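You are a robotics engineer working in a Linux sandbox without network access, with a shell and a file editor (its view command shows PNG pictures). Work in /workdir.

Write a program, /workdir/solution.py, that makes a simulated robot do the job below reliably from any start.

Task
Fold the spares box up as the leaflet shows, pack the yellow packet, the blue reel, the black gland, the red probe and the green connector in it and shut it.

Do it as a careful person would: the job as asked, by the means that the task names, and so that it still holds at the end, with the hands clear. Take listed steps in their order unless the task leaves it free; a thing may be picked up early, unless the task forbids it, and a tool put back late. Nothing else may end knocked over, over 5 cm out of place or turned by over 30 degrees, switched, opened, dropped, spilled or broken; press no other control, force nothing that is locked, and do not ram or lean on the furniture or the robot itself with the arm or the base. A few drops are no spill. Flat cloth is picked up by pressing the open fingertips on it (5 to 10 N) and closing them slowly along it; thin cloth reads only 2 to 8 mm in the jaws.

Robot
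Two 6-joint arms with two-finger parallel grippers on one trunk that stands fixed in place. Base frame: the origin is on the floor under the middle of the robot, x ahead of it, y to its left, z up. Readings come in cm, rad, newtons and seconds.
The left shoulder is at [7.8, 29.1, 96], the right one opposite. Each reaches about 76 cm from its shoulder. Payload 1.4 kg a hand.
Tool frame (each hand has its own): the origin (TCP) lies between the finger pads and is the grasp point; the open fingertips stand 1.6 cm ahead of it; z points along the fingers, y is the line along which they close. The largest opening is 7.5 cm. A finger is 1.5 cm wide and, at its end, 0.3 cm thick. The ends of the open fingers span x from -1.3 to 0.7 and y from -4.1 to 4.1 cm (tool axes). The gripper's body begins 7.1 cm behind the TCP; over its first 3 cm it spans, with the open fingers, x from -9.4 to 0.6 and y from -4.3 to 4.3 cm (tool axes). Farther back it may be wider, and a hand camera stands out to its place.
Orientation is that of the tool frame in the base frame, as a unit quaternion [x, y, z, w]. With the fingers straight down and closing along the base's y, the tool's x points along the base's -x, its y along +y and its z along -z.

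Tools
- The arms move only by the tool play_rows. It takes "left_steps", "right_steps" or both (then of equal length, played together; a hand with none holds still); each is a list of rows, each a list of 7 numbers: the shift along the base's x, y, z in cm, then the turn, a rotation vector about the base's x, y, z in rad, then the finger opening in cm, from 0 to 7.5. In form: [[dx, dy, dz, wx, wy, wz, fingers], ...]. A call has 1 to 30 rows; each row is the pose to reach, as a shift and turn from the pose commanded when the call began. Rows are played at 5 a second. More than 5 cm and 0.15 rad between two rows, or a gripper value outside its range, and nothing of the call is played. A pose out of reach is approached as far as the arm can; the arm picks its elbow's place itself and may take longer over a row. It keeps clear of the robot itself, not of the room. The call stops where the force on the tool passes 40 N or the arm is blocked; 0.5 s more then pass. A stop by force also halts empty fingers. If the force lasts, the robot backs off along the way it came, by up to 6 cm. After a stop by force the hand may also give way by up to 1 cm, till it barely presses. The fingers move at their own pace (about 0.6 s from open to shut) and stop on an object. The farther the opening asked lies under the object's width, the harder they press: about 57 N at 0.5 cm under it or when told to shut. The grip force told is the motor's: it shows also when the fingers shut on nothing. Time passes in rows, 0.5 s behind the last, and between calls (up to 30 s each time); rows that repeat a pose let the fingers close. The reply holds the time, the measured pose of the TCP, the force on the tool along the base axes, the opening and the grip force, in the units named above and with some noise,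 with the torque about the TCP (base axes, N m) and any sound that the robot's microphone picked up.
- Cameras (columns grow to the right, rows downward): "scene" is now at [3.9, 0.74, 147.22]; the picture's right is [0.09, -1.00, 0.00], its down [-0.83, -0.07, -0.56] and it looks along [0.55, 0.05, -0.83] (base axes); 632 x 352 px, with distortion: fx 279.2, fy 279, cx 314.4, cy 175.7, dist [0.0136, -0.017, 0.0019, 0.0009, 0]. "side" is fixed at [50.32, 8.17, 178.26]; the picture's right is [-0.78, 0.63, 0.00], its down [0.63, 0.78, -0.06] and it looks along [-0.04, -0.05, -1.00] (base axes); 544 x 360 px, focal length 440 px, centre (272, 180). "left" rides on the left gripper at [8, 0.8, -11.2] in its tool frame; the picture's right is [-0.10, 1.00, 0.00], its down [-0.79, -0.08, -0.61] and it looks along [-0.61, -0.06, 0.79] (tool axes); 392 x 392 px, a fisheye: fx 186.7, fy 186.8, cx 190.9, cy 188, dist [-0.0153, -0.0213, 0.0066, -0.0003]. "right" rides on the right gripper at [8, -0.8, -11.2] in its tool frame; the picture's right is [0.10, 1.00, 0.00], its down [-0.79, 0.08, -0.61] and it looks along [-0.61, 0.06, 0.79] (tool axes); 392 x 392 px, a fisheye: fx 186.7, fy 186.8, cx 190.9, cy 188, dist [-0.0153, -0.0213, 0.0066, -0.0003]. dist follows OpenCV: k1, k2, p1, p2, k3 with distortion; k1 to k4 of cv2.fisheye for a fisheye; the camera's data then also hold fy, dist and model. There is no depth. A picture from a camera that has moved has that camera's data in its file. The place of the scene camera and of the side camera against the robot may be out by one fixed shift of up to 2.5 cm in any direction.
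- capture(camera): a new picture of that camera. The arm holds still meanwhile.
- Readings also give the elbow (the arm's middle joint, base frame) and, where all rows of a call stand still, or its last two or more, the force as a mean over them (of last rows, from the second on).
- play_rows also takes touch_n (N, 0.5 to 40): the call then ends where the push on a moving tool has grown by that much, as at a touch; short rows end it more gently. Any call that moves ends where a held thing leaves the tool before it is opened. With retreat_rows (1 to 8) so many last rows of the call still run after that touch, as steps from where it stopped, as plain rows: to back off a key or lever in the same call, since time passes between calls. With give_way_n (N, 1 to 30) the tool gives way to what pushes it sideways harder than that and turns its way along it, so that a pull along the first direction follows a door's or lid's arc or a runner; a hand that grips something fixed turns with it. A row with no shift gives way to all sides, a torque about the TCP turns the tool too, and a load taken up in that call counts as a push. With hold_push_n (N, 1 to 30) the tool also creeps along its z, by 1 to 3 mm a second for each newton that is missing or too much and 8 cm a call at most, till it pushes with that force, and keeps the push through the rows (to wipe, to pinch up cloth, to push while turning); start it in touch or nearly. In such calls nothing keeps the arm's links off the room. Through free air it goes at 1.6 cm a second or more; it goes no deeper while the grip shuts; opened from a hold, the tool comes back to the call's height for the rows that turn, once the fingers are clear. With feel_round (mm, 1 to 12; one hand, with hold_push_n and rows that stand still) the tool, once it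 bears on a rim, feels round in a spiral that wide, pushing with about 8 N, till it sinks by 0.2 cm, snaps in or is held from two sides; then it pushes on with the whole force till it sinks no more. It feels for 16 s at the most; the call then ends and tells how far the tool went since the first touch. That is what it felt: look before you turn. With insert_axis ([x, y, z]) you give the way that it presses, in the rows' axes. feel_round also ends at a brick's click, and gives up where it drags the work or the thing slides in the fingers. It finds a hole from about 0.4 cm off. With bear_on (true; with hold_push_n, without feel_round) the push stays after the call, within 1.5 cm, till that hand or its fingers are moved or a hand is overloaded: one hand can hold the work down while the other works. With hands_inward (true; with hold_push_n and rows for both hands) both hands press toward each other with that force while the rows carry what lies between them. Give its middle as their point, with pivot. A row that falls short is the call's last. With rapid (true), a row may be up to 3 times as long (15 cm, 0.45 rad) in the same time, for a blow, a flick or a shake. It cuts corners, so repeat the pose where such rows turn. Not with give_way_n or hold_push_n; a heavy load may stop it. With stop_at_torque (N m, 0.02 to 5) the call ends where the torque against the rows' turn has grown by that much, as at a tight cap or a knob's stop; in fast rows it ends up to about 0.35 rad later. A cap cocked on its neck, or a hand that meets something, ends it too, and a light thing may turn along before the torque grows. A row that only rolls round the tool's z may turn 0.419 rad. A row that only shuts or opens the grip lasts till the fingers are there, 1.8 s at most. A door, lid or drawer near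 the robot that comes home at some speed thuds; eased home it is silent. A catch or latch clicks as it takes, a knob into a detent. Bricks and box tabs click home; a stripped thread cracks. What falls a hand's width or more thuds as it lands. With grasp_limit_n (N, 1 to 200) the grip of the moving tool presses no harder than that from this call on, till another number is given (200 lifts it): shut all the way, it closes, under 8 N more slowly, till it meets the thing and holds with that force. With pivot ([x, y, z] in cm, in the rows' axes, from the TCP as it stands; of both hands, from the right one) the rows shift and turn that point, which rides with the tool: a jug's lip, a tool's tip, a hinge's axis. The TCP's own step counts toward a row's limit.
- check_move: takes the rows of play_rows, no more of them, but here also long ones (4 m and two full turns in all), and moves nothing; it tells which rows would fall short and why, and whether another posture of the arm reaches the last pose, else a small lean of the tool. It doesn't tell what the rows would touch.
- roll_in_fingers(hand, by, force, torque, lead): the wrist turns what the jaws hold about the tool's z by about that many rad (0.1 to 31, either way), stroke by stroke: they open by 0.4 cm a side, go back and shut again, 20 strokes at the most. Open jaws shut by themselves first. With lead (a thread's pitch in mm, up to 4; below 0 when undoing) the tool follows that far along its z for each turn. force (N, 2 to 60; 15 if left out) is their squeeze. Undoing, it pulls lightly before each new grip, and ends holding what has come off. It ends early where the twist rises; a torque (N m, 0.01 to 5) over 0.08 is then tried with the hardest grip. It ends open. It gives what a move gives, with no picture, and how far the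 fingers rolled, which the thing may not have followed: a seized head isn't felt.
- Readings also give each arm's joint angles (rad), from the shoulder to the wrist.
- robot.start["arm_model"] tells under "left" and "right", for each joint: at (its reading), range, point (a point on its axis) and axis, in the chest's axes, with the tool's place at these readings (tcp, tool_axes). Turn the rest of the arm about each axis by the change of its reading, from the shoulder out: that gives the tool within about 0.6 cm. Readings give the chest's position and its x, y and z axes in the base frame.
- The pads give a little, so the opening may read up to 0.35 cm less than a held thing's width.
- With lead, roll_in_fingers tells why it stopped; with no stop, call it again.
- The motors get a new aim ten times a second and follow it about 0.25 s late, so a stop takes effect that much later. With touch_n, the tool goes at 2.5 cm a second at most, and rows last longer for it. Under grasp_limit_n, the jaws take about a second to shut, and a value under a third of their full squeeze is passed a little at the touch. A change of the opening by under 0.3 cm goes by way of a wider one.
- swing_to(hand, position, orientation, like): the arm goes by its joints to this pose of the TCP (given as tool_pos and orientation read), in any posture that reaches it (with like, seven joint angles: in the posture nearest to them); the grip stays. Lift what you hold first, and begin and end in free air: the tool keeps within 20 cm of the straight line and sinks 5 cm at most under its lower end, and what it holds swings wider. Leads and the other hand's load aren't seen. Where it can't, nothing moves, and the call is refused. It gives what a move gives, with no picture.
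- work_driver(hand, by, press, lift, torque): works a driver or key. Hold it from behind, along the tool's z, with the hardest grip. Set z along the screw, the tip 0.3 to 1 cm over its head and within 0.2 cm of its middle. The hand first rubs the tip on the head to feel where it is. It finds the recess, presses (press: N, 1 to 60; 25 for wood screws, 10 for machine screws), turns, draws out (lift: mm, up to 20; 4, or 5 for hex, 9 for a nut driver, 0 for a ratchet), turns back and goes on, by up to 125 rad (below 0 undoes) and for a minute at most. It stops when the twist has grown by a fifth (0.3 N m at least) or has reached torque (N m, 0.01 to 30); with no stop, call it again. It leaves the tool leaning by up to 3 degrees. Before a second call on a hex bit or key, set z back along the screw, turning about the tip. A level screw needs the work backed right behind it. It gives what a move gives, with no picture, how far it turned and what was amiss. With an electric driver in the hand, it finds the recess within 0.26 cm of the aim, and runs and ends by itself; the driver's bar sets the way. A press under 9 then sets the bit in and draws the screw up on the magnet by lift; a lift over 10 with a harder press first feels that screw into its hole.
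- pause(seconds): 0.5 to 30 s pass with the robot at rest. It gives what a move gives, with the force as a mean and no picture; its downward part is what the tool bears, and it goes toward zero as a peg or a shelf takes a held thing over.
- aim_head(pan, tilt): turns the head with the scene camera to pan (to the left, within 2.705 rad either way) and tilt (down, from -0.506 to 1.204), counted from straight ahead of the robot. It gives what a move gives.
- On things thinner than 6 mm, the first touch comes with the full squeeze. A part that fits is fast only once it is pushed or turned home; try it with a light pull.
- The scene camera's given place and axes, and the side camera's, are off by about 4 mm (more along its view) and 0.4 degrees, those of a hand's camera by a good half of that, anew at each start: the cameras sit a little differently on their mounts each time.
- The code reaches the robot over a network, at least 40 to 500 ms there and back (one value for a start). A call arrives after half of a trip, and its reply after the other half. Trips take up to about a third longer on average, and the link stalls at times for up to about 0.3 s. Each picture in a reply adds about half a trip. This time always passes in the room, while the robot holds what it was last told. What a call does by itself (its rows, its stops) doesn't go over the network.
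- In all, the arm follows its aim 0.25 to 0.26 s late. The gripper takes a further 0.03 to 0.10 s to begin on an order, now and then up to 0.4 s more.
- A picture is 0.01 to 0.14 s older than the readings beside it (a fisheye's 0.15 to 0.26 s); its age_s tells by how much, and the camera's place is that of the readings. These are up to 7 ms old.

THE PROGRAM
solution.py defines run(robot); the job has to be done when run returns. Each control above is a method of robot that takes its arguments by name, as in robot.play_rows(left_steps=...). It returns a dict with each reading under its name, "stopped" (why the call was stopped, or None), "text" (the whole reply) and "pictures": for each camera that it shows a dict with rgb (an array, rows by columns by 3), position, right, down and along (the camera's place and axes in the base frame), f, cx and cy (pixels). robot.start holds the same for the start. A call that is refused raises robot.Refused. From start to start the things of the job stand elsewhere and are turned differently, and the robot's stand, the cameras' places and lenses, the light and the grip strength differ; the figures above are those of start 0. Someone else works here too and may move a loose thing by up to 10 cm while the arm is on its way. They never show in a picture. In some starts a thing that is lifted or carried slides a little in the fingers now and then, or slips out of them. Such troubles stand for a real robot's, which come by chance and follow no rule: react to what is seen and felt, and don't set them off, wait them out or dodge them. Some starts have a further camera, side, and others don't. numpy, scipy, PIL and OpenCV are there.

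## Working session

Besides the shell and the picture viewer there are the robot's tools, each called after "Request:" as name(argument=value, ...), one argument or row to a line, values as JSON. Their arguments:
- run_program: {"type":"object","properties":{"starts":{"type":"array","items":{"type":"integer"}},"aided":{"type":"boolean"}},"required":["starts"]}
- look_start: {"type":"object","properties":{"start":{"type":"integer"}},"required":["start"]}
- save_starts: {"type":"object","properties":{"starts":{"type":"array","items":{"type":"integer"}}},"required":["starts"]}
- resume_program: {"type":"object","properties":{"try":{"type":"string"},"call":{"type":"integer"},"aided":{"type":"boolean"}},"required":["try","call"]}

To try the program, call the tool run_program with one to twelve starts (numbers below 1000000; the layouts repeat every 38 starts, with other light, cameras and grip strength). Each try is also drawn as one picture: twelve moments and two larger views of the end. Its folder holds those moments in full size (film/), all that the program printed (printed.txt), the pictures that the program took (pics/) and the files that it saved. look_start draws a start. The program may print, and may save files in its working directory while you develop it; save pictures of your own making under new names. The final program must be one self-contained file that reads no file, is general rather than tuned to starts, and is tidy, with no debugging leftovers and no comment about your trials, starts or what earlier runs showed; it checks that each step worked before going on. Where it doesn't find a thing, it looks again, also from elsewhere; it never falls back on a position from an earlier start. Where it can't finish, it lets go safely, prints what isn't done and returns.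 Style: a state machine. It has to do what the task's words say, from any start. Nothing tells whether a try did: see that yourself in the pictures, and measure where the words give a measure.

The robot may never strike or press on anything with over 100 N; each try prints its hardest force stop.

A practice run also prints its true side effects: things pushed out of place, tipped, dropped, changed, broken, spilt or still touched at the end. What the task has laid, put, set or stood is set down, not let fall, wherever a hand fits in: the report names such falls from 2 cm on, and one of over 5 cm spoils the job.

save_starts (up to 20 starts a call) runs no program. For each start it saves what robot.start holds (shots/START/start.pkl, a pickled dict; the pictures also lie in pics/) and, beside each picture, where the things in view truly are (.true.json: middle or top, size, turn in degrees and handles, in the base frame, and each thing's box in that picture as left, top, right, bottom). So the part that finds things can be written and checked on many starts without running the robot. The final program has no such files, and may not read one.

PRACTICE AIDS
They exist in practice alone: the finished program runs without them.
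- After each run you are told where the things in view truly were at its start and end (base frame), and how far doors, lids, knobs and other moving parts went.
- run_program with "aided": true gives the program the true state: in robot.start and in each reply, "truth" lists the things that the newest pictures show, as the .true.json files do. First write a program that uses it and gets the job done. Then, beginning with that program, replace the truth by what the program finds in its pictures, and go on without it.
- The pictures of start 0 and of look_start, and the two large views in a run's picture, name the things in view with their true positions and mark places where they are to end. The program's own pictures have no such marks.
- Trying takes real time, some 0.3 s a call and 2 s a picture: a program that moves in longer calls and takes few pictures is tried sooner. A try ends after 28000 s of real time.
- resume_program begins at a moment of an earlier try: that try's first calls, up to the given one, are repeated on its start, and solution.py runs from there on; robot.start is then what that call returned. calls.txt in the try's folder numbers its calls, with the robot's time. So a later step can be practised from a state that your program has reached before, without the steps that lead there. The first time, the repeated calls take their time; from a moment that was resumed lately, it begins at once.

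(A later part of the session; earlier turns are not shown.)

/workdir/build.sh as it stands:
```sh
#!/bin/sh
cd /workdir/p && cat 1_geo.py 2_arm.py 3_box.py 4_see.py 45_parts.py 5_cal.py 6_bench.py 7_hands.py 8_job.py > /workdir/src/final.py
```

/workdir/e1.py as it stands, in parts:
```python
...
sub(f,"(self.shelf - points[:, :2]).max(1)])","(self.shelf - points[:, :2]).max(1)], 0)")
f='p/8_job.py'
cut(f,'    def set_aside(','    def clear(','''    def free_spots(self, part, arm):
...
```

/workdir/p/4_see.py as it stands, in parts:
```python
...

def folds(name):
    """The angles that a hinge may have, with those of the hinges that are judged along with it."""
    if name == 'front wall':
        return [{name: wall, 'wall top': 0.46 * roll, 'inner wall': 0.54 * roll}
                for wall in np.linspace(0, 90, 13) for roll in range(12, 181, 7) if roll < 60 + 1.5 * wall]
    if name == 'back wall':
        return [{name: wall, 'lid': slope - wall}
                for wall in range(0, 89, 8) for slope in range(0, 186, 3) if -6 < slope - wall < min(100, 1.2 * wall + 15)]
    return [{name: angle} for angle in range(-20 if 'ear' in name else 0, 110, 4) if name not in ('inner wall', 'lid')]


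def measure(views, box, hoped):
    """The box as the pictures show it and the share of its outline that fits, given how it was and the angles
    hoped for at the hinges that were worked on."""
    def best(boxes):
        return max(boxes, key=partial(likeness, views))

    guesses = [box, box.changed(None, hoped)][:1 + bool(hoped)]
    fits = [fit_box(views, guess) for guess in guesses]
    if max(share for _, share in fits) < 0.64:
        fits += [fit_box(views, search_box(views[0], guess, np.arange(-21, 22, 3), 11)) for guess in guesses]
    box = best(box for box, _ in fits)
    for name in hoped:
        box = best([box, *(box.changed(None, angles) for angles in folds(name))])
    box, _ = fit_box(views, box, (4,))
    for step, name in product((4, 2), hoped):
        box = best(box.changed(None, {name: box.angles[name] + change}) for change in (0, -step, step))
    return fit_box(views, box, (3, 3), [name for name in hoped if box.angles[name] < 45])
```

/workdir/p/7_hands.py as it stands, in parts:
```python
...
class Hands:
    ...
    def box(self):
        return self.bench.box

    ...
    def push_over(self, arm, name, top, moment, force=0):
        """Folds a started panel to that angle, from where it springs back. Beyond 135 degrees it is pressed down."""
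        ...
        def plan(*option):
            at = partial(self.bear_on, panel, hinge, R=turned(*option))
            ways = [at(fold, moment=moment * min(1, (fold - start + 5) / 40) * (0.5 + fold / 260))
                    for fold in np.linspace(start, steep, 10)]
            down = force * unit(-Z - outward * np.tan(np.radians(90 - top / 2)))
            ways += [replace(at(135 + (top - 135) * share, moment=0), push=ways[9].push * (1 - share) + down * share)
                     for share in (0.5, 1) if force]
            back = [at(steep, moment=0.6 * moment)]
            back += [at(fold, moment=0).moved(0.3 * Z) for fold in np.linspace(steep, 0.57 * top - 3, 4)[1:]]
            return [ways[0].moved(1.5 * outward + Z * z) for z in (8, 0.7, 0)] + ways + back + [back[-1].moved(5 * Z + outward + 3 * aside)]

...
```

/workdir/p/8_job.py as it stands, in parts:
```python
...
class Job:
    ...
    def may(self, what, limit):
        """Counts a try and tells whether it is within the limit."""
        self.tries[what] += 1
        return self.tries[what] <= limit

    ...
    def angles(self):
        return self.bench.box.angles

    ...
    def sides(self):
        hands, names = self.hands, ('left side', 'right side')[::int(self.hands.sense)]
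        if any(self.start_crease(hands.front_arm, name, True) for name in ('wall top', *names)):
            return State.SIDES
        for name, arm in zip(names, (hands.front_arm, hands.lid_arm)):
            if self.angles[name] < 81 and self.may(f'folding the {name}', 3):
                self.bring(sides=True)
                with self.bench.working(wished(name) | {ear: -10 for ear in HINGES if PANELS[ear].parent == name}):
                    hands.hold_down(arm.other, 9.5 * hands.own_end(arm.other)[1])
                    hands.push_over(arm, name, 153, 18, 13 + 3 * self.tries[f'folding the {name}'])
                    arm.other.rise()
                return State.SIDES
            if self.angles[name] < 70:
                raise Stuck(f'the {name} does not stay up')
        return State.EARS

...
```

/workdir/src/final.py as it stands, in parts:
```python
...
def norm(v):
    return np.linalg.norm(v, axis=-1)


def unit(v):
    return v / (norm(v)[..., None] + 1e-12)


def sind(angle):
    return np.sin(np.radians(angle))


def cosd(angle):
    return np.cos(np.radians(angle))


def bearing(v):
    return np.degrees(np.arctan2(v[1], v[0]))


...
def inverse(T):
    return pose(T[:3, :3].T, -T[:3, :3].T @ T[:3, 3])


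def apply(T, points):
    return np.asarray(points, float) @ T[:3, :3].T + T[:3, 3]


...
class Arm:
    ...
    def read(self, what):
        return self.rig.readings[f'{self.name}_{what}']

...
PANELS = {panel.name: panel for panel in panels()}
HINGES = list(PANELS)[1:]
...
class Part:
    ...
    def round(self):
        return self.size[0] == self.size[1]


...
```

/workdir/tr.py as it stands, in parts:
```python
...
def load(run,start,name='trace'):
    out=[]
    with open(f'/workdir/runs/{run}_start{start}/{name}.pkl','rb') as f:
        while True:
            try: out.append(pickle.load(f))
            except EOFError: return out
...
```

```bash
cd /workdir && cat p/45_parts* p/6_bench* src/devjob.py
```

```text
# ------------------------------------------------------------------ the parts

def prism(length, radius):
    """The corners of a six-sided bar that lies along X on one of its faces."""
    return np.array([(x, radius * cosd(a), radius * sind(a)) for x in (-length / 2, length / 2) for a in range(0, 360, 60)])


@dataclass(frozen=True, eq=False)
class Part:
    """A thing to pack. Its body is the coloured piece of it, given from its middle; its slot is its place in
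    the box, with X counted toward the robot; its tint is above 1 for a colour like its own."""
    name: str
    size: tuple
    slot: tuple
    body: np.ndarray
    tint: callable

    @property
    def round(self):
        return self.size[0] == self.size[1]


PARTS = (Part('yellow packet', (5.6, 3.4), (-3.6, -2.6), lattice((-2.8, 2.8), (-1.7, 1.7), (-1, 1)),
              lambda r, g, b, light: (g - b) / 0.28),
         Part('blue reel', (5.2, 5.2), (-3.0, 3.0), np.array([(2.6 * cosd(a), 2.6 * sind(a), 0.8) for a in range(0, 360, 15)]),
              lambda r, g, b, light: (b - r) / 0.4),
         Part('black gland', (4.2, 2.6), (3.8, 3.3), np.vstack([prism(4, 0.7), prism(2.4, 1.2)]) + 0.15 * Z,
              lambda r, g, b, light: np.minimum((r + b - 2 * g) / 0.07, 0.76 / light)),
         Part('red probe', (6.6, 2.3), (3.7, -3.1), prism(3.5, 1.15), lambda r, g, b, light: (r - g) / 0.52),
         Part('green connector', (4.7, 1.5), (3.8, 0.05), lattice((-2.35, 2.35), (-0.75, 0.75), (-1, 1.1)),
              lambda r, g, b, light: (g - np.maximum(r, b)) / 0.045))

FINE_CELL = 0.2
FINE_PLAN = np.stack(np.broadcast_arrays(np.arange(8, 95, FINE_CELL)[:, None], np.arange(-75, 62, FINE_CELL), TABLE + 1), -1)


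def match_part(view, part, tinted, cell):
    """The pose near this cell of FINE_PLAN in which the part's body covers its colour best, and the overlap."""
    half, reach = 30, 9
    window = cv2.getRectSubPix(tinted, (2 * (half + reach) + 1,) * 2, (float(cell[1]), float(cell[0])))
    middle, eye, results = FINE_PLAN[cell], view.pose[:3, 3], []
    for yaw in range(0, 1 if part.round else 180, 4):
        rays = part.body @ turn(Z, yaw).T + middle - eye
        shadow = (eye + rays * (middle[2] - eye[2]) / rays[:, 2:] - middle)[:, 1::-1] / FINE_CELL + half
        inside = cv2.fillConvexPoly(np.zeros((4 * (2 * half + 1),) * 2, np.uint8), cv2.convexHull(np.int32(4 * shadow + 2)), 1)
        inside = cv2.resize(np.float32(inside), None, fx=0.25, fy=0.25, interpolation=cv2.INTER_AREA)
        within, around = (cv2.matchTemplate(window, shape, cv2.TM_CCORR)
                          for shape in (inside, cv2.dilate(inside, np.ones((19, 19))) - inside))
        overlap = within / (inside.sum() + around)
        shift = np.array(np.unravel_index(overlap.argmax(), overlap.shape)) - reach
        results.append((overlap.max(), table_pose(*(middle[:2] + shift * FINE_CELL), yaw)))
    return max(results, key=lambda result: result[0])


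def sightings(view, part, allowed):
    """What looks like the part, lying on table or card, on the allowed cells of FINE_PLAN: how much so, and its pose."""
    light = view.from_above.mean(2) + 0.03
    red, green, blue = np.moveaxis(view.from_above, 2, 0) / light
    plain = np.float32((np.abs(red - blue) < 0.15) & (np.abs(red + blue - 2 * green - 0.15) < 0.23) &
                       ((light > 0.7) | (red + blue - 2 * green < 0.07) & (light > 0.4)))
    tinted = np.float32(np.clip(4 * part.tint(red, green, blue, light) - 3.5, 0, 1))
    width = int(part.size[1] / FINE_CELL) | 1
    tinted = cv2.morphologyEx(tinted, cv2.MORPH_CLOSE, np.ones((width // 2 | 1,) * 2))
    spots = (cv2.GaussianBlur(tinted, (0, 0), width / 2.5) - 1.5 * cv2.blur(tinted, (width + 40,) * 2)) * allowed
    peaks = np.argwhere((spots == cv2.dilate(spots, np.ones((21, 21)))) & (spots > 0.12))
    ring = np.array([(cosd(a), sind(a)) for a in range(0, 360, 10)]) / FINE_CELL
    found = []
    for cell in sorted(map(tuple, peaks), key=lambda cell: -spots[cell])[:6]:
        overlap, place = match_part(view, part, tinted, cell)
        around = ring * (0.6 * vec(*part.size) + 1.3) @ place[:2, :2].T + (place[:2, 3] - FINE_PLAN[0, 0, :2]) / FINE_CELL
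        found.append((overlap * min(1, 0.15 + sample(plain, around[:, ::-1] + 0.5).mean()), place))
    return found


# ------------------------------------------------------------------ the bench

CAMERA = vec(8, 0, -11.2)           # a hand's camera in the tool frame
SIGHT = unit(vec(-0.14, 0, 1))      # the middle of what it sees past the fingers


def looking(eye, target, azimuth):
    """The waypoint that has the hand's camera at the eye and the target in sight."""
    R, sight = facing(azimuth), unit(target - eye)
    R = turn(np.cross(R @ SIGHT, sight), np.degrees(np.arccos(R @ SIGHT @ sight))) @ R
    return Way.to(eye, R, WIDE, at=CAMERA)


class Bench:
    """What is known of the table, the box and the parts, and the looking that finds it out."""

    # For the left arm, and mirrored for the right: where its camera is put for calibration and which way it faces.
    STATIONS = ((28, 20, 104, -20), (34, 32, 100, -75), (26, 2, 103, 0), (44, 26, 102, -110), (30, 0, 101, 25),
                (39, 12, 103, -60), (22, 26, 98, -45), (40, 14, 106, 40), (28, -2, 101, -30), (40, 22, 101, -10),
                (34, 10, 98, -95), (24, 12, 96, 20))
    # Likewise for a search: where the camera is put, which spot it looks at and which way it faces.
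    LOOKOUTS = (((33, 18, 104), (48, 26), 0), ((42, 22, 104), (62, 6), -35), ((36, 22, 102), (28, 0), -90),
                ((30, 36, 102), (34, 44), 30))

    def __init__(self, rig):
        self.rig = rig
        self.box = None
        self.hoped = {}     # the angles that the hinges being worked on should come to
        self.places = {}    # each part's pose on the table, with X along its length
        self.room = self.front_edge = self.left_edge = self.leaflet = None

    @property
    def sense(self):
        """1 if the box has its lid to the robot's right and its right side toward the robot, else -1."""
        return -np.sign(self.box.pose[0, 0])

    def park(self):
        self.rig.travel({arm: Way.to(vec(26, 44 * arm.side, 102), facing(20 * arm.side, 10)) for arm in self.rig.arms})

    def overview(self):
        """A picture from the head with the arms out of the way."""
        self.park()
        return self.rig.view()

    def find_blank(self):
        for pan in (0, 0.4, -0.4):
            self.rig.take(self.rig.robot.aim_head(pan=pan, tilt=1.0))
            view = self.overview()
            box, share = fit_box([view], search_box(view, Box(table_pose(45, 0, 0)), np.arange(0, 360, 4)))
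            if share > 0.5:
                self.box = box
                self.map_table(view)
                return view
        raise Stuck('the flat box is not to be seen')

    def map_table(self, view):
        """Finds the table's edges, the leaflet's foot and how much room there is round each spot, parts aside."""
        pixels, (x, y, _) = view.project(PLAN), np.moveaxis(PLAN, 2, 0)
        blank = cv2.dilate(sample(box_mask(view, self.box), pixels), np.ones((5, 5))) > 127
        bare = cv2.morphologyEx(sample(np.uint8(view.table) * 255, pixels), cv2.MORPH_OPEN, np.ones((3, 3))) > 127
        free = cv2.morphologyEx(np.uint8(bare | blank), cv2.MORPH_CLOSE, np.ones((3, 3)))
        labels = cv2.connectedComponents(free, connectivity=4)[1]
        free = labels == np.bincount(labels[blank]).argmax()
        ahead = np.abs(y[0]) < 32
        self.front_edge = np.percentile(np.where(free, x, 99).min(0)[ahead], 60)
        self.left_edge = np.median(np.where(free, y, -99).max(1)[np.abs(x[:, 0] - self.front_edge - 20) < 15])
        self.rig.shelf = vec(self.front_edge + 24, self.left_edge + 1)
        far = np.where(free & ahead, x, 0).max(0)
        far = np.where((far > 50) & (y[0] < self.left_edge - 3), far, 99)
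        self.rig.horizon = y[0], -cv2.dilate(-far, np.ones((7, 1))).ravel()
        self.leaflet = np.percentile(far[np.abs(y[0]) < 22], 20)
        for place in self.places.values():
            free |= norm(PLAN - place[:3, 3]) < 5
        free &= (x >= self.front_edge) & (y <= self.left_edge)
        self.room = cv2.distanceTransform(np.uint8(np.pad(free, 1)), cv2.DIST_L2, 5)[1:-1, 1:-1] * PLAN_CELL

    def calibrate(self, overview):
        """Tells whether the arms and cameras could be calibrated on the flat blank."""
        rig, calibration = self.rig, Calibration(self.rig, self.box)
        middle = apply(self.box.pose, (0, 6, 0))
        shift = np.clip(middle - (44, -2, TABLE), (-2, -12, 0), (4, 4, 0))
        calibration.add_view(overview)
        for arm in rig.arms:
            for number, (x, y, z, azimuth) in enumerate(self.STATIONS):
                ways = (looking(vec(x, y * arm.side, z) + share * shift, middle, azimuth * arm.side) for share in (1, 0))
                if way := next((way for way in ways if arm.margin([way]) > 0.7), None):
                    arm.travel(way)
                    arm.go(way, hold=1)
                    if calibration.add_view(rig.view(arm)) and number < 3:
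                        calibration.solve()
            calibration.add_view(self.overview())
        if not calibration.finish():
            return False
        for arm in rig.arms:
            def plan(y, tilt):
                point = apply(calibration.box.pose, (0, y, CARD))
                return [Way.to(point, facing(bearing(point - arm.chain.shoulder), tilt), 0, -14 * Z)]

            way, = arm.plan(plan, product(vec(-4, -14, 8, 20) * arm.side * self.sense, (10, 25, 40)), 2)
            way = arm.eased(way)
            arm.press(way)
            calibration.add_touch(arm, way.push)
            arm.rise()
            self.overview()
        calibration.solve(2)
        self.box = calibration.box
        return True

    def watch(self, height=92, aside=26):
        """Pictures of the box from the head and from both its ends."""
        middle = apply(self.box.pose, (0, 4, 0))
        x, y = np.clip(middle[0] - 6, 30, 38), np.clip(middle[1], -10, 10)
        self.rig.travel({arm: arm.plan(lambda back: [Way.to(vec(x - back, y + aside * arm.side, height),
                                                            facing(-80 * arm.side, 35))], product((0, 3, 6, 9)))[0]
                         for arm in self.rig.arms})
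        return [self.rig.view(arm) for arm in (None, *self.rig.arms)]

    def look(self):
        """Measures anew where the box stands and how far the hinges that were worked on are folded."""
        for stand, doubted in (((), {}), ((98, 30), self.box.angles)):
            box, share = measure(self.watch(*stand), self.box, doubted | self.hoped)
            if share > 0.45:
                self.box, self.hoped = box, {}
                return
        raise Stuck('the box no longer stands as it should')

    @contextmanager
    def working(self, hoped):
        """Wraps a piece of work on the box, which is measured afterwards."""
        self.hoped = hoped
        yield
        self.look()

    def spot(self, view, part, around, within):
        """What looks most like the part near a point: how much so, less for a long way off, and its pose."""
        x, y, _ = np.moveaxis(FINE_PLAN, 2, 0)
        allowed = (norm(FINE_PLAN - around) < within) & (x > self.front_edge - 4) & (y < self.left_edge + 2)
        found = [(overlap - 0.003 * norm(place[:3, 3] - around), place) for overlap, place in sightings(view, part, allowed)
                 if not any(arm.hides(view.pose[:3, 3], place[:3, 3] + Z) for arm in self.rig.arms)]
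        worth, place = max(found, key=lambda sighting: sighting[0], default=(0, np.eye(4)))
        return worth, pose(None, CARD * Z * (norm(self.box.surface() - place[:3, 3]).min() < 1)) @ place

    def search_views(self):
        yield self.overview()
        for (eye, target, azimuth), arm in product(self.LOOKOUTS, self.rig.arms):
            way = looking(vec(*eye) * (1, arm.side, 1), vec(*target, TABLE) * (1, arm.side, 1), azimuth * arm.side)
            if arm.margin([way]) > 1:
                arm.travel(way)
                arm.go(way, hold=1)
                yield self.rig.view(arm)
                self.park()

    def find_parts(self, parts):
        """Looks for these parts from the head and, as long as one is in doubt, from elsewhere."""
        best = dict.fromkeys(parts, (0, None))
        for view in self.search_views():
            for part in parts:
                last = self.places.get(part, self.box.pose)[:3, 3]
                worth, place = self.spot(view, part, last, 70)
                worth += 0.15 * (part in self.places and norm(place[:3, 3] - last) < 2)
                best[part] = max(best[part], (worth, place), key=lambda sighting: sighting[0])
            if all(worth > 0.6 for worth, _ in best.values()):
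                break
        self.park()
        for part, (worth, place) in best.items():
            if worth < 0.35:
                raise Stuck(f'the {part.name} is not to be seen')
            self.places[part] = place

    def locate(self, part, arm):
        """Looks with a hand's camera for a part near where it should lie, and tells whether it is there."""
        expected = self.places[part]
        worth, place = self.spot(self.rig.view(arm), part, expected[:3, 3], 13)
        if worth > 0.35:
            twist = bearing(expected[:, 0]) - bearing(place[:, 0])
            self.places[part] = place @ pose(turn(Z, twist if part.round else 180 * round(twist / 180)))
        return worth > 0.35
"dev harness: truth overrides + logging"
import sys,os,time,pickle,traceback,zlib; sys.path.insert(0,'/workdir/src')
import final
from final import *
np.set_printoptions(precision=1,suppress=True,linewidth=200)
TN={h:'spares box '+h.replace('wing','lid wing').replace('flap','lid flap') for h in HINGES}
AB={h:''.join(w[0] for w in h.split()).upper() for h in HINGES}; AB['flap']='FL'; AB['lid']='LID'
KNOWN=set(pickle.load(open('/workdir/shots/0/start.pkl','rb')))|{'truth'}
START=int(os.getcwd().split('start')[-1].split('_')[0]) if 'start' in os.getcwd() else 33
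class D: T={}; fresh=set(); G=np.eye(4); log=[]; job=None; cache=False; n=0
def P(*a,**k): print(*a,**k,flush=True)
_take=Rig.take
def take(s,r):
    D.n+=1
    for t in r.get('truth',[]): D.T[t['name']]=t; D.fresh.add(t['name'])
    odd=[k+': '+str(v)[:150] for k,v in r.items() if k not in KNOWN and 'mean' not in k and 'allow a turn' not in k and 'stop' not in k and k!='taken']
    if odd: P('   !',D.n,str(odd).split('can: ')[-1].replace('the arm would meet','meets').replace('(1 is at the shoulder)','')[:110])
    if r['stopped']: P('   STOP',D.n,r['stopped'][11:80],r['left_force'],r['right_force'])
    return _take(s,r)
Rig.take=take
_move=Rig.move
def move(s,paths,*a,**k):
    err=None; D.moving=True
    try: return _move(s,paths,*a,**k)
    finally:
        fr=sys._getframe(1); names=[]
        while fr and len(names)<5: names.append(fr.f_code.co_name); fr=fr.f_back
        R=s.readings
        with open('trace.pkl','ab') as f: pickle.dump(dict(n=D.n,t=R['clock'],who=names,box=D.job.bench.box and D.job.bench.box.pose,k=k,text=R['text'][:0],stop=R['stopped'],
          arms={x.name:dict(goal=(paths[x][-1].pose,paths[x][-1].gap,paths[x][-1].push,paths[x][-1].at) if x in paths else None,pose=x.pose(paths[x][-1].push if x in paths else np.zeros(3)),cmd=x.command,read=x.reading(),gap=x.gap,ff=x.read('finger_force'),force=x.read('force'),q=x.read('joint angles')) for x in s.arms}),f)
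Rig.move=move
def truebox():
    b=D.T['spares box']; yaw=b['yaw']; c=vec(*b['centre']); e=[]
    for n,y in (('lid flap',25.57),('lid',12.27),('inner wall',-12.93)):
        t=D.T.get('spares box '+n)
        if t and t['name'] in D.fresh:
            d=turn(Z,-yaw)@(vec(*t['pivot'])-c)
            if abs(d[1]-y)<.3: e.append((-d[0]/y,y*y))
    if e: yaw+=np.clip(np.degrees(sum(a*w for a,w in e)/(60+sum(w for a,w in e))),-.5,.5)
    return D.G@table_pose(c[0],c[1],yaw)
def trueangles():
    A={h:D.T[TN[h]]['now'] for h in HINGES if TN[h] in D.T}
    for n,k,L in (('lid','back wall',5.12),('wall top','front wall',5.13)):
        if TN[k] not in D.fresh and TN[n] in D.fresh and 'spares box' in D.fresh:
            b=D.T['spares box']; d=turn(Z,-b['yaw'])@(vec(*D.T[TN[n]]['pivot'])-vec(*b['centre'])); A[k]=D.T[TN[k]]['now']=bearing((abs(d[1])-7.15,d[2]))
    return A
def angstr(names=HINGES):
    A=trueangles(); b=D.T.get('spares box')
    return ' '.join('%s=%.0f%s'%(AB[h],A[h],'' if TN[h] in D.fresh else '?') for h in names if h in A and abs(A[h])>1.5)+(' @%.1f,%.1f,%.0f t%s'%(*b['centre'][:2],b['yaw']%360,b['tilt']) if b else '')
def trueplace(part):
    t=D.T[part.name]; return D.G@table_pose(*t['centre'][:2],t['yaw']+90*(t['size'][0]<t['size'][1]))
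_init=View.__init__
def init(s,p,arm): _init(s,p,arm); s.raw=p
View.__init__=init
def packv(v): return dict(pic={k:x for k,x in v.raw.items() if k!='rgb'},png=cv2.imencode('.png',v.raw['rgb'])[1],pose=v.pose,arm=v.arm and v.arm.name,tools=[a.pose() for a in D.job.rig.arms])
def log(kind,views,**k):
    with open('log.pkl','ab') as f: pickle.dump(dict(kind=kind,n=D.n,views=[packv(v) for v in views],T=dict(D.T),fresh=set(D.fresh),G=D.G,**k),f)
def snap(tag,names=HINGES,cams=(None,)):
    D.fresh=set(); rig=D.job.rig
    views=[rig.view(c) for c in cams]
    log('snap',views,tag=tag,true=(truebox(),trueangles()))
    P('    ',tag,angstr(names),'gap %.2f f%.0f'%(D.job.hands.front_arm.gap,D.job.hands.front_arm.read('finger_force')),rig.left.read('force'),rig.right.read('force'))
_cal=Bench.calibrate
def calibrate(s,ov):
    f='/workdir/cal/new_%d.pkl'%START
    if os.path.exists(f) and D.cache:
        c=Calibration(s.rig,s.box); c.first_guess,e=pickle.load(open(f,'rb')); c.first_guess=Box(c.first_guess); c.misfits(e); s.box=c.box; ok=True
    else:
        ok=_cal(s,ov); c=D.cal
        P('cal',ok,list(Counter(o.view.arm and o.view.arm.name for o in c.outlines).values()),'rms %.2f'%np.mean([np.sqrt(np.mean(m**2)) for m in c.misfits(c.errors)[:-2]]),[m.round(1) for m in c.misfits(c.errors)[-2:]])
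        if ok: pickle.dump((c.first_guess.pose,c.errors),open(f,'wb'))
    if 'spares box' in D.T:
        D.G=np.eye(4); D.G=s.box.pose@inverse(D.B0)
    P('table front %.1f left %.1f leaflet %.1f G'%(s.front_edge,s.left_edge,s.leaflet),(s.box.pose[:2,3]-D.B0[:2,3]) if 'spares box' in D.T else '','t=%.0f'%s.rig.readings['clock']); return ok
Bench.calibrate=calibrate
_ci=Calibration.__init__
def ci(s,*a): _ci(s,*a); D.cal=s
Calibration.__init__=ci
_fb=Bench.find_blank
def fb(s):
    v=_fb(s)
    if 'spares box' in D.T: D.G=np.eye(4); D.B0=truebox()
    return v
Bench.find_blank=fb
_watch=Bench.watch
def watch(s,*a): D.fresh=set(); D.views=_watch(s,*a); return D.views
Bench.watch=watch
_measure=final.measure
def measure(views,box,hoped):
    new,share=_measure(views,box,hoped); msg=''
    if 'spares box' in D.T:
        A=trueangles(); T=truebox(); e=difference(T,new.pose); log('look',views,before=(box.pose,box.angles),hoped=hoped,true=(T,A),got=(new.pose,new.angles))
        names=[h for h in HINGES if h in hoped or abs(A.get(h,0)-new.angles[h])>9 and TN[h] in D.fresh]
        msg=' '.join('%s=%.0f/%.0f%s'%(AB[h],new.angles[h],A.get(h,0),'' if TN[h] in D.fresh else '?') for h in names)
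        if norm(e[:3])>.45 or abs(e[5])>.025: msg+=' POSE %.1f %.1f %.1f'%(e[0],e[1],np.degrees(e[5]))
        if D.T['spares box']['tilt']>2: msg+=' TILT %d'%D.T['spares box']['tilt']
    else:
        log('look',views,before=(box.pose,box.angles),hoped=hoped,got=(new.pose,new.angles)); msg=' '.join('%s=%.0f'%(AB[h],new.angles[h]) for h in hoped)
    P('  look %.0fs'%D.job.rig.readings['clock'],msg,'@%.1f,%.1f,%.0f'%(*new.pose[:2,3],bearing(new.pose[:,0])%360),'share %.2f'%share*int(share<.6))
    return new,share
final.measure=measure
def parterr(s,p):
    if p.name not in D.fresh: return ''
    e=inverse(trueplace(p))@s.places[p]; a=0 if p.round else (bearing(e[:,0])+90)%180-90
    return ' ERR %s %.1f %.1f %.0f'%(p.name[:3],*e[:2,3],a) if norm(e[:2,3])>.8 or abs(a)>12 else ''
_spot=Bench.spot
def spot(s,v,p,*a):
    r=_spot(s,v,p,*a); D.worth=r[0]; D.seen.append('%s%.2f'%(p.name[:3],r[0]))
    if v is not D.lastview: D.lastview=v; log('spot',[v],part=p.name,around=a[0],box=(s.box.pose,s.box.angles))
    return r
Bench.spot=spot; D.lastview=None; D.seen=[]
_fp=Bench.find_parts
def find_parts(s,parts):
    D.fresh=set(); D.seen=[]; first=not s.places
    try: _fp(s,parts)
    finally: P('  parts',*(D.seen if first or len(D.seen)>len(parts) else ()),*('%.0f,%.0f'%tuple(s.places[p][:2,3])+parterr(s,p) for p in parts if p in s.places))
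Bench.find_parts=find_parts
_loc=Bench.locate
def locate(s,part,arm):
    D.fresh=set(); old=s.places[part]; r=_loc(s,part,arm); b=inverse(s.box.pose)@s.places[part]; moved=norm(old[:3,3]-s.places[part][:3,3])
    if D.worth<.65 or moved>1.2 or parterr(s,part) or norm(b[:2,3])<8: P('  locate %.2f moved %.1f box(%.1f %.1f %.0f)'%(D.worth,moved,*b[:2,3],bearing(b[:,0])),parterr(s,part))
    return r
Bench.locate=locate
def traced(cls,name):
    f=getattr(cls,name)
    def g(s,*a,**k):
        P(name,*[x.name if hasattr(x,'name') else np.round(x,1) if isinstance(x,(float,np.floating)) else '' if isinstance(x,(Way,np.ndarray,cKDTree)) else x for x in a]); r=f(s,*a,**k)
        if isinstance(r,(bool,np.bool_)) and not r: P('   ->',r)
        return r
    setattr(cls,name,g)
for n in 'drag pinch_up push_over fold_ear roll_front lock_front press_wall_top lift_lid raise_lid lower_lid tuck_flap pick put'.split(): traced(Hands,n)
traced(Job,'recover'); traced(Job,'set_aside')
_choose=Arm.choose
def choose(s,plan,options,enough=1.5,**k):
    o,m=_choose(s,plan,options,enough,**k)
    if not k and (m<1 or len(o)>2): P('   <%s %s %.1f>'%(s.name,tuple(np.round(x,1).item() if not isinstance(x,str) else x for x in o),m))
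    return o,m
Arm.choose=choose
def main(robot,cls=Job):
    t=time.time()
    for x in robot.start.get('truth',[]): D.T[x['name']]=x
    try: D.job=cls(robot); D.job.run()
    except Stuck as e: P('STUCK',e)
    except Exception: P(traceback.format_exc())
    P('FINAL',D.job.step.name,D.job.trouble,angstr())
    P('END sim %.0f real %.0f cpu %.0f'%(D.job.rig.readings['clock'],time.time()-t,time.process_time()),'\n'*3000)
```

```bash
cd /workdir && cat q7.py; cat st.py | head -40; for s in 0 2 8 14 15 21 3 4 9 13 28 34; do echo "== $s"; grep -A4 'push_over.*side' runs/061_start$s/printed.txt | grep -v '^--' | cut -c1-150 | grep -v '^fold_ear\|^drag' ; done
```

```text
from tr import *
run=sys.argv[1]
for s in sys.argv[2:]:
    s,_,k=s.partition(':')
    L=load(run,s); ns=[r['n'] for r in L if 'push_over' in r['who'] and 'travel' in r['who'] and r['arms'] and len([1 for a in r['arms'].values() if a['goal']])==1]
    ns=[n for i,n in enumerate(ns) if i==0 or n-ns[i-1]>8]
    for kk in (k or '1').split(','):
        n0=ns[int(kk)]; n1=[r['n'] for r in L if r['n']>n0 and 'rise' in r['who']][0]
        print('==',s,kk)
        for r in L:
            if n0+2<r['n']<n1-1 and ('settle' not in r['who'] or r['n']>n0+6):
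                B=inverse(r['box'])
                for n,a in r['arms'].items():
                    if a['goal'] is None: continue
                    G,gap,push,at=a['goal']; d=difference(a['read'],a['cmd'])
                    print(r['n'],n[0],r['who'][1][:6],'goal',apply(B@G,at),'is',apply(B@a['pose'],at),'rot',np.degrees(B[:3,:3]@difference(G,a['pose'])[3:]).round(0),'cmd %.1f/%.0f'%(norm(d[:3]),np.degrees(norm(d[3:]))),'ff',(B[:3,:3]@push).round(0),'F',(B[:3,:3]@a['force']).round(0))
import sys,glob,re,collections
runs=sys.argv[1]; op=sys.argv[2]
AB={'left side':'LS','right side':'RS','left wing':'LW','right wing':'RW','flap':'FL','wall top':'WT'}
res=collections.defaultdict(list)
for f in sorted(glob.glob(f'/workdir/runs/{runs}_start*/printed.txt')):
    s=f.split('start')[1].split('/')[0]; L=[l for l in open(f).read().split('\n') if l.strip()]
    for i,l in enumerate(L):
        m=re.match(op+r' (left|right) (left side|right side|left wing|right wing|flap|wall top) ?(\S*)',l)
        if not m: continue
        opt=re.search(r'\((.*)\)',L[i+1]); stop=''; val=None
        for k in L[i+1:i+12]:
            if 'STOP' in k: stop='h' if 'held' in k else 'b' if 'blocked' in k else 'F'
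            v=re.search(AB[m[2]]+r'=(?:-?\d+/)?(-?\d+)',k)
            if v: val=v[1]; break
            if re.match(r'pinch_up|push_over',k): break
        key=(m[2],m[1],opt and opt[1]) if op=='push_over' else (m[2],m[1],'flat' if float(m[3])<(8 if m[2]=='wall top' else 13) else 'up')
        res[key].append(f"{val}{stop}" + (f"({s})" if op=='push_over' and val and int(val)<80 and m[2]!='flap' else ''))
for k in sorted(res,key=str): print(k,' '.join(res[k]))
== 0
push_over left left side 153 18 16
   <left (0, 18, -90) 1.0>
  look 410s LS=86/88? LFE=-13/-13 LBE=-11/-13? @39.2,4.6,189 
push_over right right side 153 18 16
   <right (0, 18, -90) 2.3>
  look 454s RS=88/87? RFE=-12/-10 RBE=-9/-11 @39.3,4.6,189 
  look 481s  @39.9,0.2,181 
== 2
push_over left left side 153 18 16
   <left (0, 18, -90) 2.3>
  look 416s LS=84/84? LFE=-1/-1 LBE=1/-1? @37.9,4.7,187 
push_over right right side 153 18 16
   <right (-10, 18, -90) 2.0>
  look 466s RS=90/90? RFE=-17/-18 RBE=-17/-19 @37.9,4.7,187 
  look 498s  @39.9,0.1,181 
== 8
push_over left left side 153 18 16
   <left (0, 18, -90) 2.2>
  look 416s LS=82/83? LFE=0/-1 LBE=1/-1? @36.8,4.9,188 
push_over right right side 153 18 16
   <right (-10, 18, -90) 1.2>
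  look 458s RS=88/86? RFE=-6/-6 RBE=-7/-7 @36.8,4.9,188 
  look 485s  @39.5,0.4,182 
== 14
push_over left left side 153 18 16
   <left (0, 18, 90) 1.3>
  look 351s LS=86/86? LFE=-8/-8 LBE=-7/-8? @39.9,5.0,186 
push_over right right side 153 18 16
   <right (0, 18, -90) 2.3>
  look 395s RS=88/89? RFE=-16/-16 RBE=-14/-16 @39.8,5.0,186 
  look 423s  @40.0,0.4,181 
== 15
push_over right right side 153 18 16
   <right (0, 18, 90) 1.1>
  look 428s RS=86/88? RFE=-13/-15 RBE=-10/-15? @38.6,-4.0,349 
push_over left left side 153 18 16
   <left (0, 28, 90) 0.9>
  look 473s LS=80/77? LFE=-0/-1 LBE=-0/-1 @38.6,-4.1,348 
push_over left left side 153 18 19
   <left (0, 18, 90) 2.3>
  look 519s LS=96/94? LFE=7/-35 LBE=-30/-36 @38.6,-4.1,348 
  look 545s LFE=7/-35 @39.7,-1.8,358 
== 21
push_over left left side 153 18 16
   <left (0, 18, -90) 2.3>
  look 681s LS=86/87? LFE=-9/-10 LBE=-8/-10? @38.6,4.8,188 
push_over right right side 153 18 16
   <right (0, 18, -90) 1.4>
  look 721s RS=86/89? RFE=-13/-15 RBE=-12/-16 @38.7,4.8,188 
  look 747s  @39.9,0.3,181 
== 3
push_over left left side 153 18 16
   <left (0, 18, -90) 1.7>
  look 573s LS=86/88? LFE=-15/-15 LBE=-13/-15? @38.6,4.6,188 
push_over right right side 153 18 16
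   <right (0, 18, -90) 1.5>
  look 620s RS=64/69? RFE=4/-1 RBE=3/-1 @38.7,4.7,189 
push_over right right side 153 18 19
   <right (0, 18, -90) 2.4>
  look 665s RS=60/95? RFE=12/-39 RBE=8/-39 @38.7,4.7,189 
push_over right right side 153 18 22
   <right (0, 18, -90) 2.3>
  look 711s RS=58/92? RFE=10/-45 RBE=15/-45 @38.7,4.7,189 
Stopped because the right side does not stay up. Not done: folding up the sides, folding in the ears, rolling over the front wall, folding in the wing
Not packed: yellow packet, blue reel, black gland, red probe, green connector.
== 4
push_over left left side 153 18 16
   <left (0, 18, 90) 1.0>
  look 529s LS=86/86? LFE=-6/-7 LBE=-5/-7? @38.9,5.3,187 
push_over right right side 153 18 16
   <right (0, 18, -90) 1.7>
  look 570s RS=88/89? RFE=-13/-15 RBE=-13/-15 @38.9,5.3,186 
  look 594s  @40.0,0.1,180 
== 9
push_over left left side 153 18 16
   <left (0, 18, -90) 2.3>
  look 585s LS=88/87? LFE=-10/-11 LBE=-10/-11? @39.4,5.6,188 
push_over right right side 153 18 16
   <right (0, 18, -90) 2.0>
  look 636s RS=64/70? RFE=4/-1 RBE=0/-1 @39.6,5.6,188 
push_over right right side 153 18 19
   <right (0, 18, -90) 2.2>
  look 686s RS=64/69? RFE=3/-1 RBE=-0/-1 @39.6,5.6,188 
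push_over right right side 153 18 22
   <right (0, 18, -90) 2.1>
  look 739s RS=96/96? RFE=-38/-41 RBE=1/-41 @39.5,5.6,188 
  look 770s  @40.1,0.2,181 
== 13
push_over left left side 153 18 16
   <left (0, 18, -90) 2.3>
  look 1362s LS=84/83? LFE=-0/-1 LBE=1/-1? @39.1,4.1,189 
push_over right right side 153 18 16
   <right (0, 18, -90) 1.9>
  look 1408s RS=86/89? RFE=-14/-17 RBE=-14/-17 @39.1,4.1,190 
  look 1440s  @39.9,0.4,182 
== 28
push_over left left side 153 18 16
   <left (0, 18, -90) 1.0>
  look 585s LS=88/88? LFE=-12/-13 LBE=-11/-13? @38.8,3.7,186 
push_over right right side 153 18 16
   <right (0, 18, -90) 1.7>
  look 626s RS=88/89? RFE=-14/-16 RBE=-13/-16 @38.9,3.7,186 
  look 652s  @39.9,0.2,181 
== 34
push_over left left side 153 18 16
   <left (0, 18, -90) 2.1>
  look 630s LS=86/88? LFE=-14/-15 LBE=-12/-16? @36.3,4.7,186 
push_over right right side 153 18 16
   <right (-10, 28, -90) 1.2>
  look 675s RS=88/88? RFE=-14/-15 RBE=-13/-16 @36.3,4.6,186 
  look 702s  @39.4,0.3,181 
```

```bash
cd /workdir && python3 q7.py 061 3:0,1,2 9:1,2,3 4:1 0:1 2>&1 | cut -c1-170
```

```text
== 3 0
248 l push_o goal [-5.96 -3.    2.25] is [-6.06 -3.29  2.43] rot [-1.  0.  0.] cmd 8.6/15 ff [  4.   0. -16.] F [-3.  1. 15.]
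== 3 1
264 r push_o goal [5.96 3.   2.25] is [9.01 4.92 0.13] rot [ 4. -5.  0.] cmd 3.0/6 ff [ -4.  -0. -16.] F [ 6. -1.  9.]
== 3 2
279 r push_o goal [5.96 3.   2.25] is [5.38 2.7  2.88] rot [ 0.  2. -0.] cmd 5.5/6 ff [ -4.   0. -18.] F [ 6. -0. 21.]
== 9 1
265 r push_o goal [5.96 3.   2.25] is [9.21 4.72 0.15] rot [ 4. -6. -0.] cmd 3.2/6 ff [ -4.   0. -16.] F [ 5. -1.  9.]
== 9 2
283 r push_o goal [5.96 3.   2.25] is [5.47 4.65 0.29] rot [ 3.  1. -1.] cmd 2.5/3 ff [ -4.   0. -18.] F [ 1. -1.  8.]
== 9 3
303 r push_o goal [5.96 3.   2.25] is [5.3  2.86 2.78] rot [ 1.  2. -0.] cmd 6.2/7 ff [ -5.   0. -21.] F [ 4. -0. 23.]
== 4 1
268 r push_o goal [5.96 3.   2.25] is [6.01 3.04 2.58] rot [ 0.  0. -0.] cmd 4.5/5 ff [ -4.   0. -16.] F [ 4. -0. 18.]
== 0 1
```

```bash
cd /workdir && cat > q11.py <<'E'
from tr import *
import re
run=sys.argv[1]
for s in sys.argv[2:]:
    L=load(run,s); txt=open(f'runs/{run}_start{s}/printed.txt').read().split('\n')
    res=[]
    for i,l in enumerate(txt):
        if re.match('push_over .* side',l):
            res.append(next(k for k in txt[i:] if k.startswith('  look')).split('@')[0][11:])
    k=0
    for r in L:
        if r['who'][1]=='push_over' and r['k'].get('hold')==2 and k<len(res):
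            B=inverse(r['box'])
            for n,a in r['arms'].items():
                if a['goal'] is None: continue
                G,gap,push,at=a['goal']; p=apply(B@a['pose'],at); v=(abs(p[0])-9.15,p[2]-.14)
                print(s,n[0],'r %.1f b %.1f'%(norm(v),bearing(v)),'y %.1f'%p[1],'F',(B[:3,:3]@a['force']).round(0),res[k]); k+=1
E
python3 q11.py 061 0 2 8 14 15 21 3 4 9 13 28 34
```

```text
0 l r 3.7 b 139.4 y -3.0 F [-5.  1. 15.]  LS=86/88? LFE=-13/-13 LBE=-11/-13? 
0 r r 3.8 b 138.8 y 3.1 F [ 4. -0. 14.]  RS=88/87? RFE=-12/-10 RBE=-9/-11 
2 l r 2.2 b 133.3 y -3.1 F [-7.  1. 10.]  LS=84/84? LFE=-1/-1 LBE=1/-1? 
2 r r 4.4 b 140.8 y 2.8 F [ 4.  0. 17.]  RS=90/90? RFE=-17/-18 RBE=-17/-19 
8 l r 2.2 b 131.0 y -2.9 F [-6.  0.  9.]  LS=82/83? LFE=0/-1 LBE=1/-1? 
8 r r 3.2 b 137.4 y 2.9 F [ 6. -1. 13.]  RS=88/86? RFE=-6/-6 RBE=-7/-7 
14 l r 3.5 b 139.3 y -3.1 F [-5.  1. 12.]  LS=86/86? LFE=-8/-8 LBE=-7/-8? 
14 r r 3.8 b 139.6 y 3.0 F [ 4. -0. 18.]  RS=88/89? RFE=-16/-16 RBE=-14/-16 
15 r r 3.6 b 138.1 y -3.3 F [ 4.  1. 14.]  RS=86/88? RFE=-13/-15 RBE=-10/-15? 
15 l r 1.0 b 125.7 y 4.4 F [-5. -1. 12.]  LS=80/77? LFE=-0/-1 LBE=-0/-1 
15 l r 5.0 b 143.3 y 2.4 F [-5.  0. 19.]  LS=96/94? LFE=7/-35 LBE=-30/-36 
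21 l r 3.4 b 139.3 y -3.1 F [-4.  2. 15.]  LS=86/87? LFE=-9/-10 LBE=-8/-10? 
21 r r 4.0 b 140.9 y 3.0 F [ 5.  1. 18.]  RS=86/89? RFE=-13/-15 RBE=-12/-16 
3 l r 3.8 b 143.4 y -3.3 F [-3.  1. 15.]  LS=86/88? LFE=-15/-15 LBE=-13/-15? 
3 r r 0.1 b -175.6 y 4.9 F [ 6. -1.  9.]  RS=64/69? RFE=4/-1 RBE=3/-1 
3 r r 4.7 b 144.0 y 2.7 F [ 6. -0. 21.]  RS=60/95? RFE=12/-39 RBE=8/-39 
3 r r 5.4 b 159.4 y 2.5 F [ 3. -1. 16.]  RS=58/92? RFE=10/-45 RBE=15/-45 
4 l r 3.2 b 136.6 y -3.3 F [-4. -0. 13.]  LS=86/86? LFE=-6/-7 LBE=-5/-7? 
4 r r 4.0 b 142.2 y 3.0 F [ 4. -0. 18.]  RS=88/89? RFE=-13/-15 RBE=-13/-15 
9 l r 3.8 b 138.7 y -2.8 F [-4. -0. 13.]  LS=88/87? LFE=-10/-11 LBE=-10/-11? 
9 r r 0.1 b 7.3 y 4.7 F [ 5. -1.  9.]  RS=64/70? RFE=4/-1 RBE=0/-1 
9 r r 3.7 b 177.7 y 4.6 F [ 1. -1.  8.]  RS=64/69? RFE=3/-1 RBE=-0/-1 
9 r r 4.7 b 145.6 y 2.9 F [ 4. -0. 23.]  RS=96/96? RFE=-38/-41 RBE=1/-41 
13 l r 2.0 b 134.8 y -3.0 F [-6.  1. 11.] s LS=84/83? LFE=-0/-1 LBE=1/-1? 
13 r r 4.2 b 140.9 y 3.1 F [ 3.  0. 18.] s RS=86/89? RFE=-14/-17 RBE=-14/-17 
28 l r 3.6 b 139.9 y -3.2 F [-5.  1. 15.]  LS=88/88? LFE=-12/-13 LBE=-11/-13? 
28 r r 4.2 b 140.5 y 2.8 F [ 5.  0. 18.]  RS=88/89? RFE=-14/-16 RBE=-13/-16 
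34 l r 3.7 b 140.3 y -3.3 F [-4.  1. 15.]  LS=86/88? LFE=-14/-15 LBE=-12/-16? 
34 r r 4.2 b 139.6 y 3.2 F [ 3.  0. 16.]  RS=88/88? RFE=-14/-15 RBE=-13/-16 
```

```bash
cd /workdir && python3 - <<'E'
import re
def sub(f,a,b):
    s=open(f).read(); assert s.count(a)==1,(f,a,s.count(a)); open(f,'w').write(s.replace(a,b))
sub('p/7_hands.py',"""moment=moment * min(1, (fold - start + 5) / 40) * (0.5 + fold / 260))""","""moment=moment * min((fold - start + 5) / 55, 0.5 + fold / 260))""")
sub('p/7_hands.py',"""down = force * unit(-Z - outward * np.tan(np.radians(90 - top / 2)))""","""down = force * (Z * cosd(top) - outward * sind(top))""")
sub('p/8_job.py',"""hands.push_over(arm, name, 153, 18, 13 + 3 * self.tries[f'folding the {name}'])""","""hands.push_over(arm, name, 152, 15.5, 14 + 1.3 * self.tries[f'folding the {name}'])""")
sub('p/8_job.py',"""self.may(f'folding the {name}', 3)""","""self.may(f'folding the {name}', 3 if self.angles[name] > 76 else 5)""")
sub('p/4_see.py','''def folds(name):''','''def folds(name, box):''')
sub('p/4_see.py','''    return [{name: angle} for angle in range(-20 if 'ear' in name else 0, 110, 4) if name not in ('inner wall', 'lid')]''',
'''    if ears := [ear for ear in HINGES if PANELS[ear].parent == name and 'ear' in ear and box.angles[ear] < 20]:
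        return [{name: angle} | dict.fromkeys(ears, bend) for angle in range(0, 110, 4) for bend in (0, -14, -28, -42)]
    return [{name: angle} for angle in range(-60 if 'ear' in name else 0, 110, 4) if name not in ('inner wall', 'lid')]''')
sub('p/4_see.py','folds(name))])','folds(name, box))])')
E
./build.sh; ls *.py; grep -l "kind'\]=='look'" *.py
```

```text
an1.py
an10.py
an11.py
an12.py
an13.py
an14.py
an15.py
an16.py
an2.py
an3.py
an4.py
an5.py
an6.py
an7.py
an8.py
an9.py
e1.py
fake.py
fing.py
mt.py
mv.py
ov.py
pt.py
pt2.py
pv.py
q1.py
q10.py
q11.py
q2.py
q3.py
q4.py
q5.py
q6.py
q7.py
q8.py
q9.py
rect.py
sn.py
solution.py
st.py
stt.py
sub.py
t1.py
t2.py
t3.py
tools.py
tr.py
vis.py
x1.py
mt.py
mv.py
q2.py
q4.py
q9.py
stt.py
```

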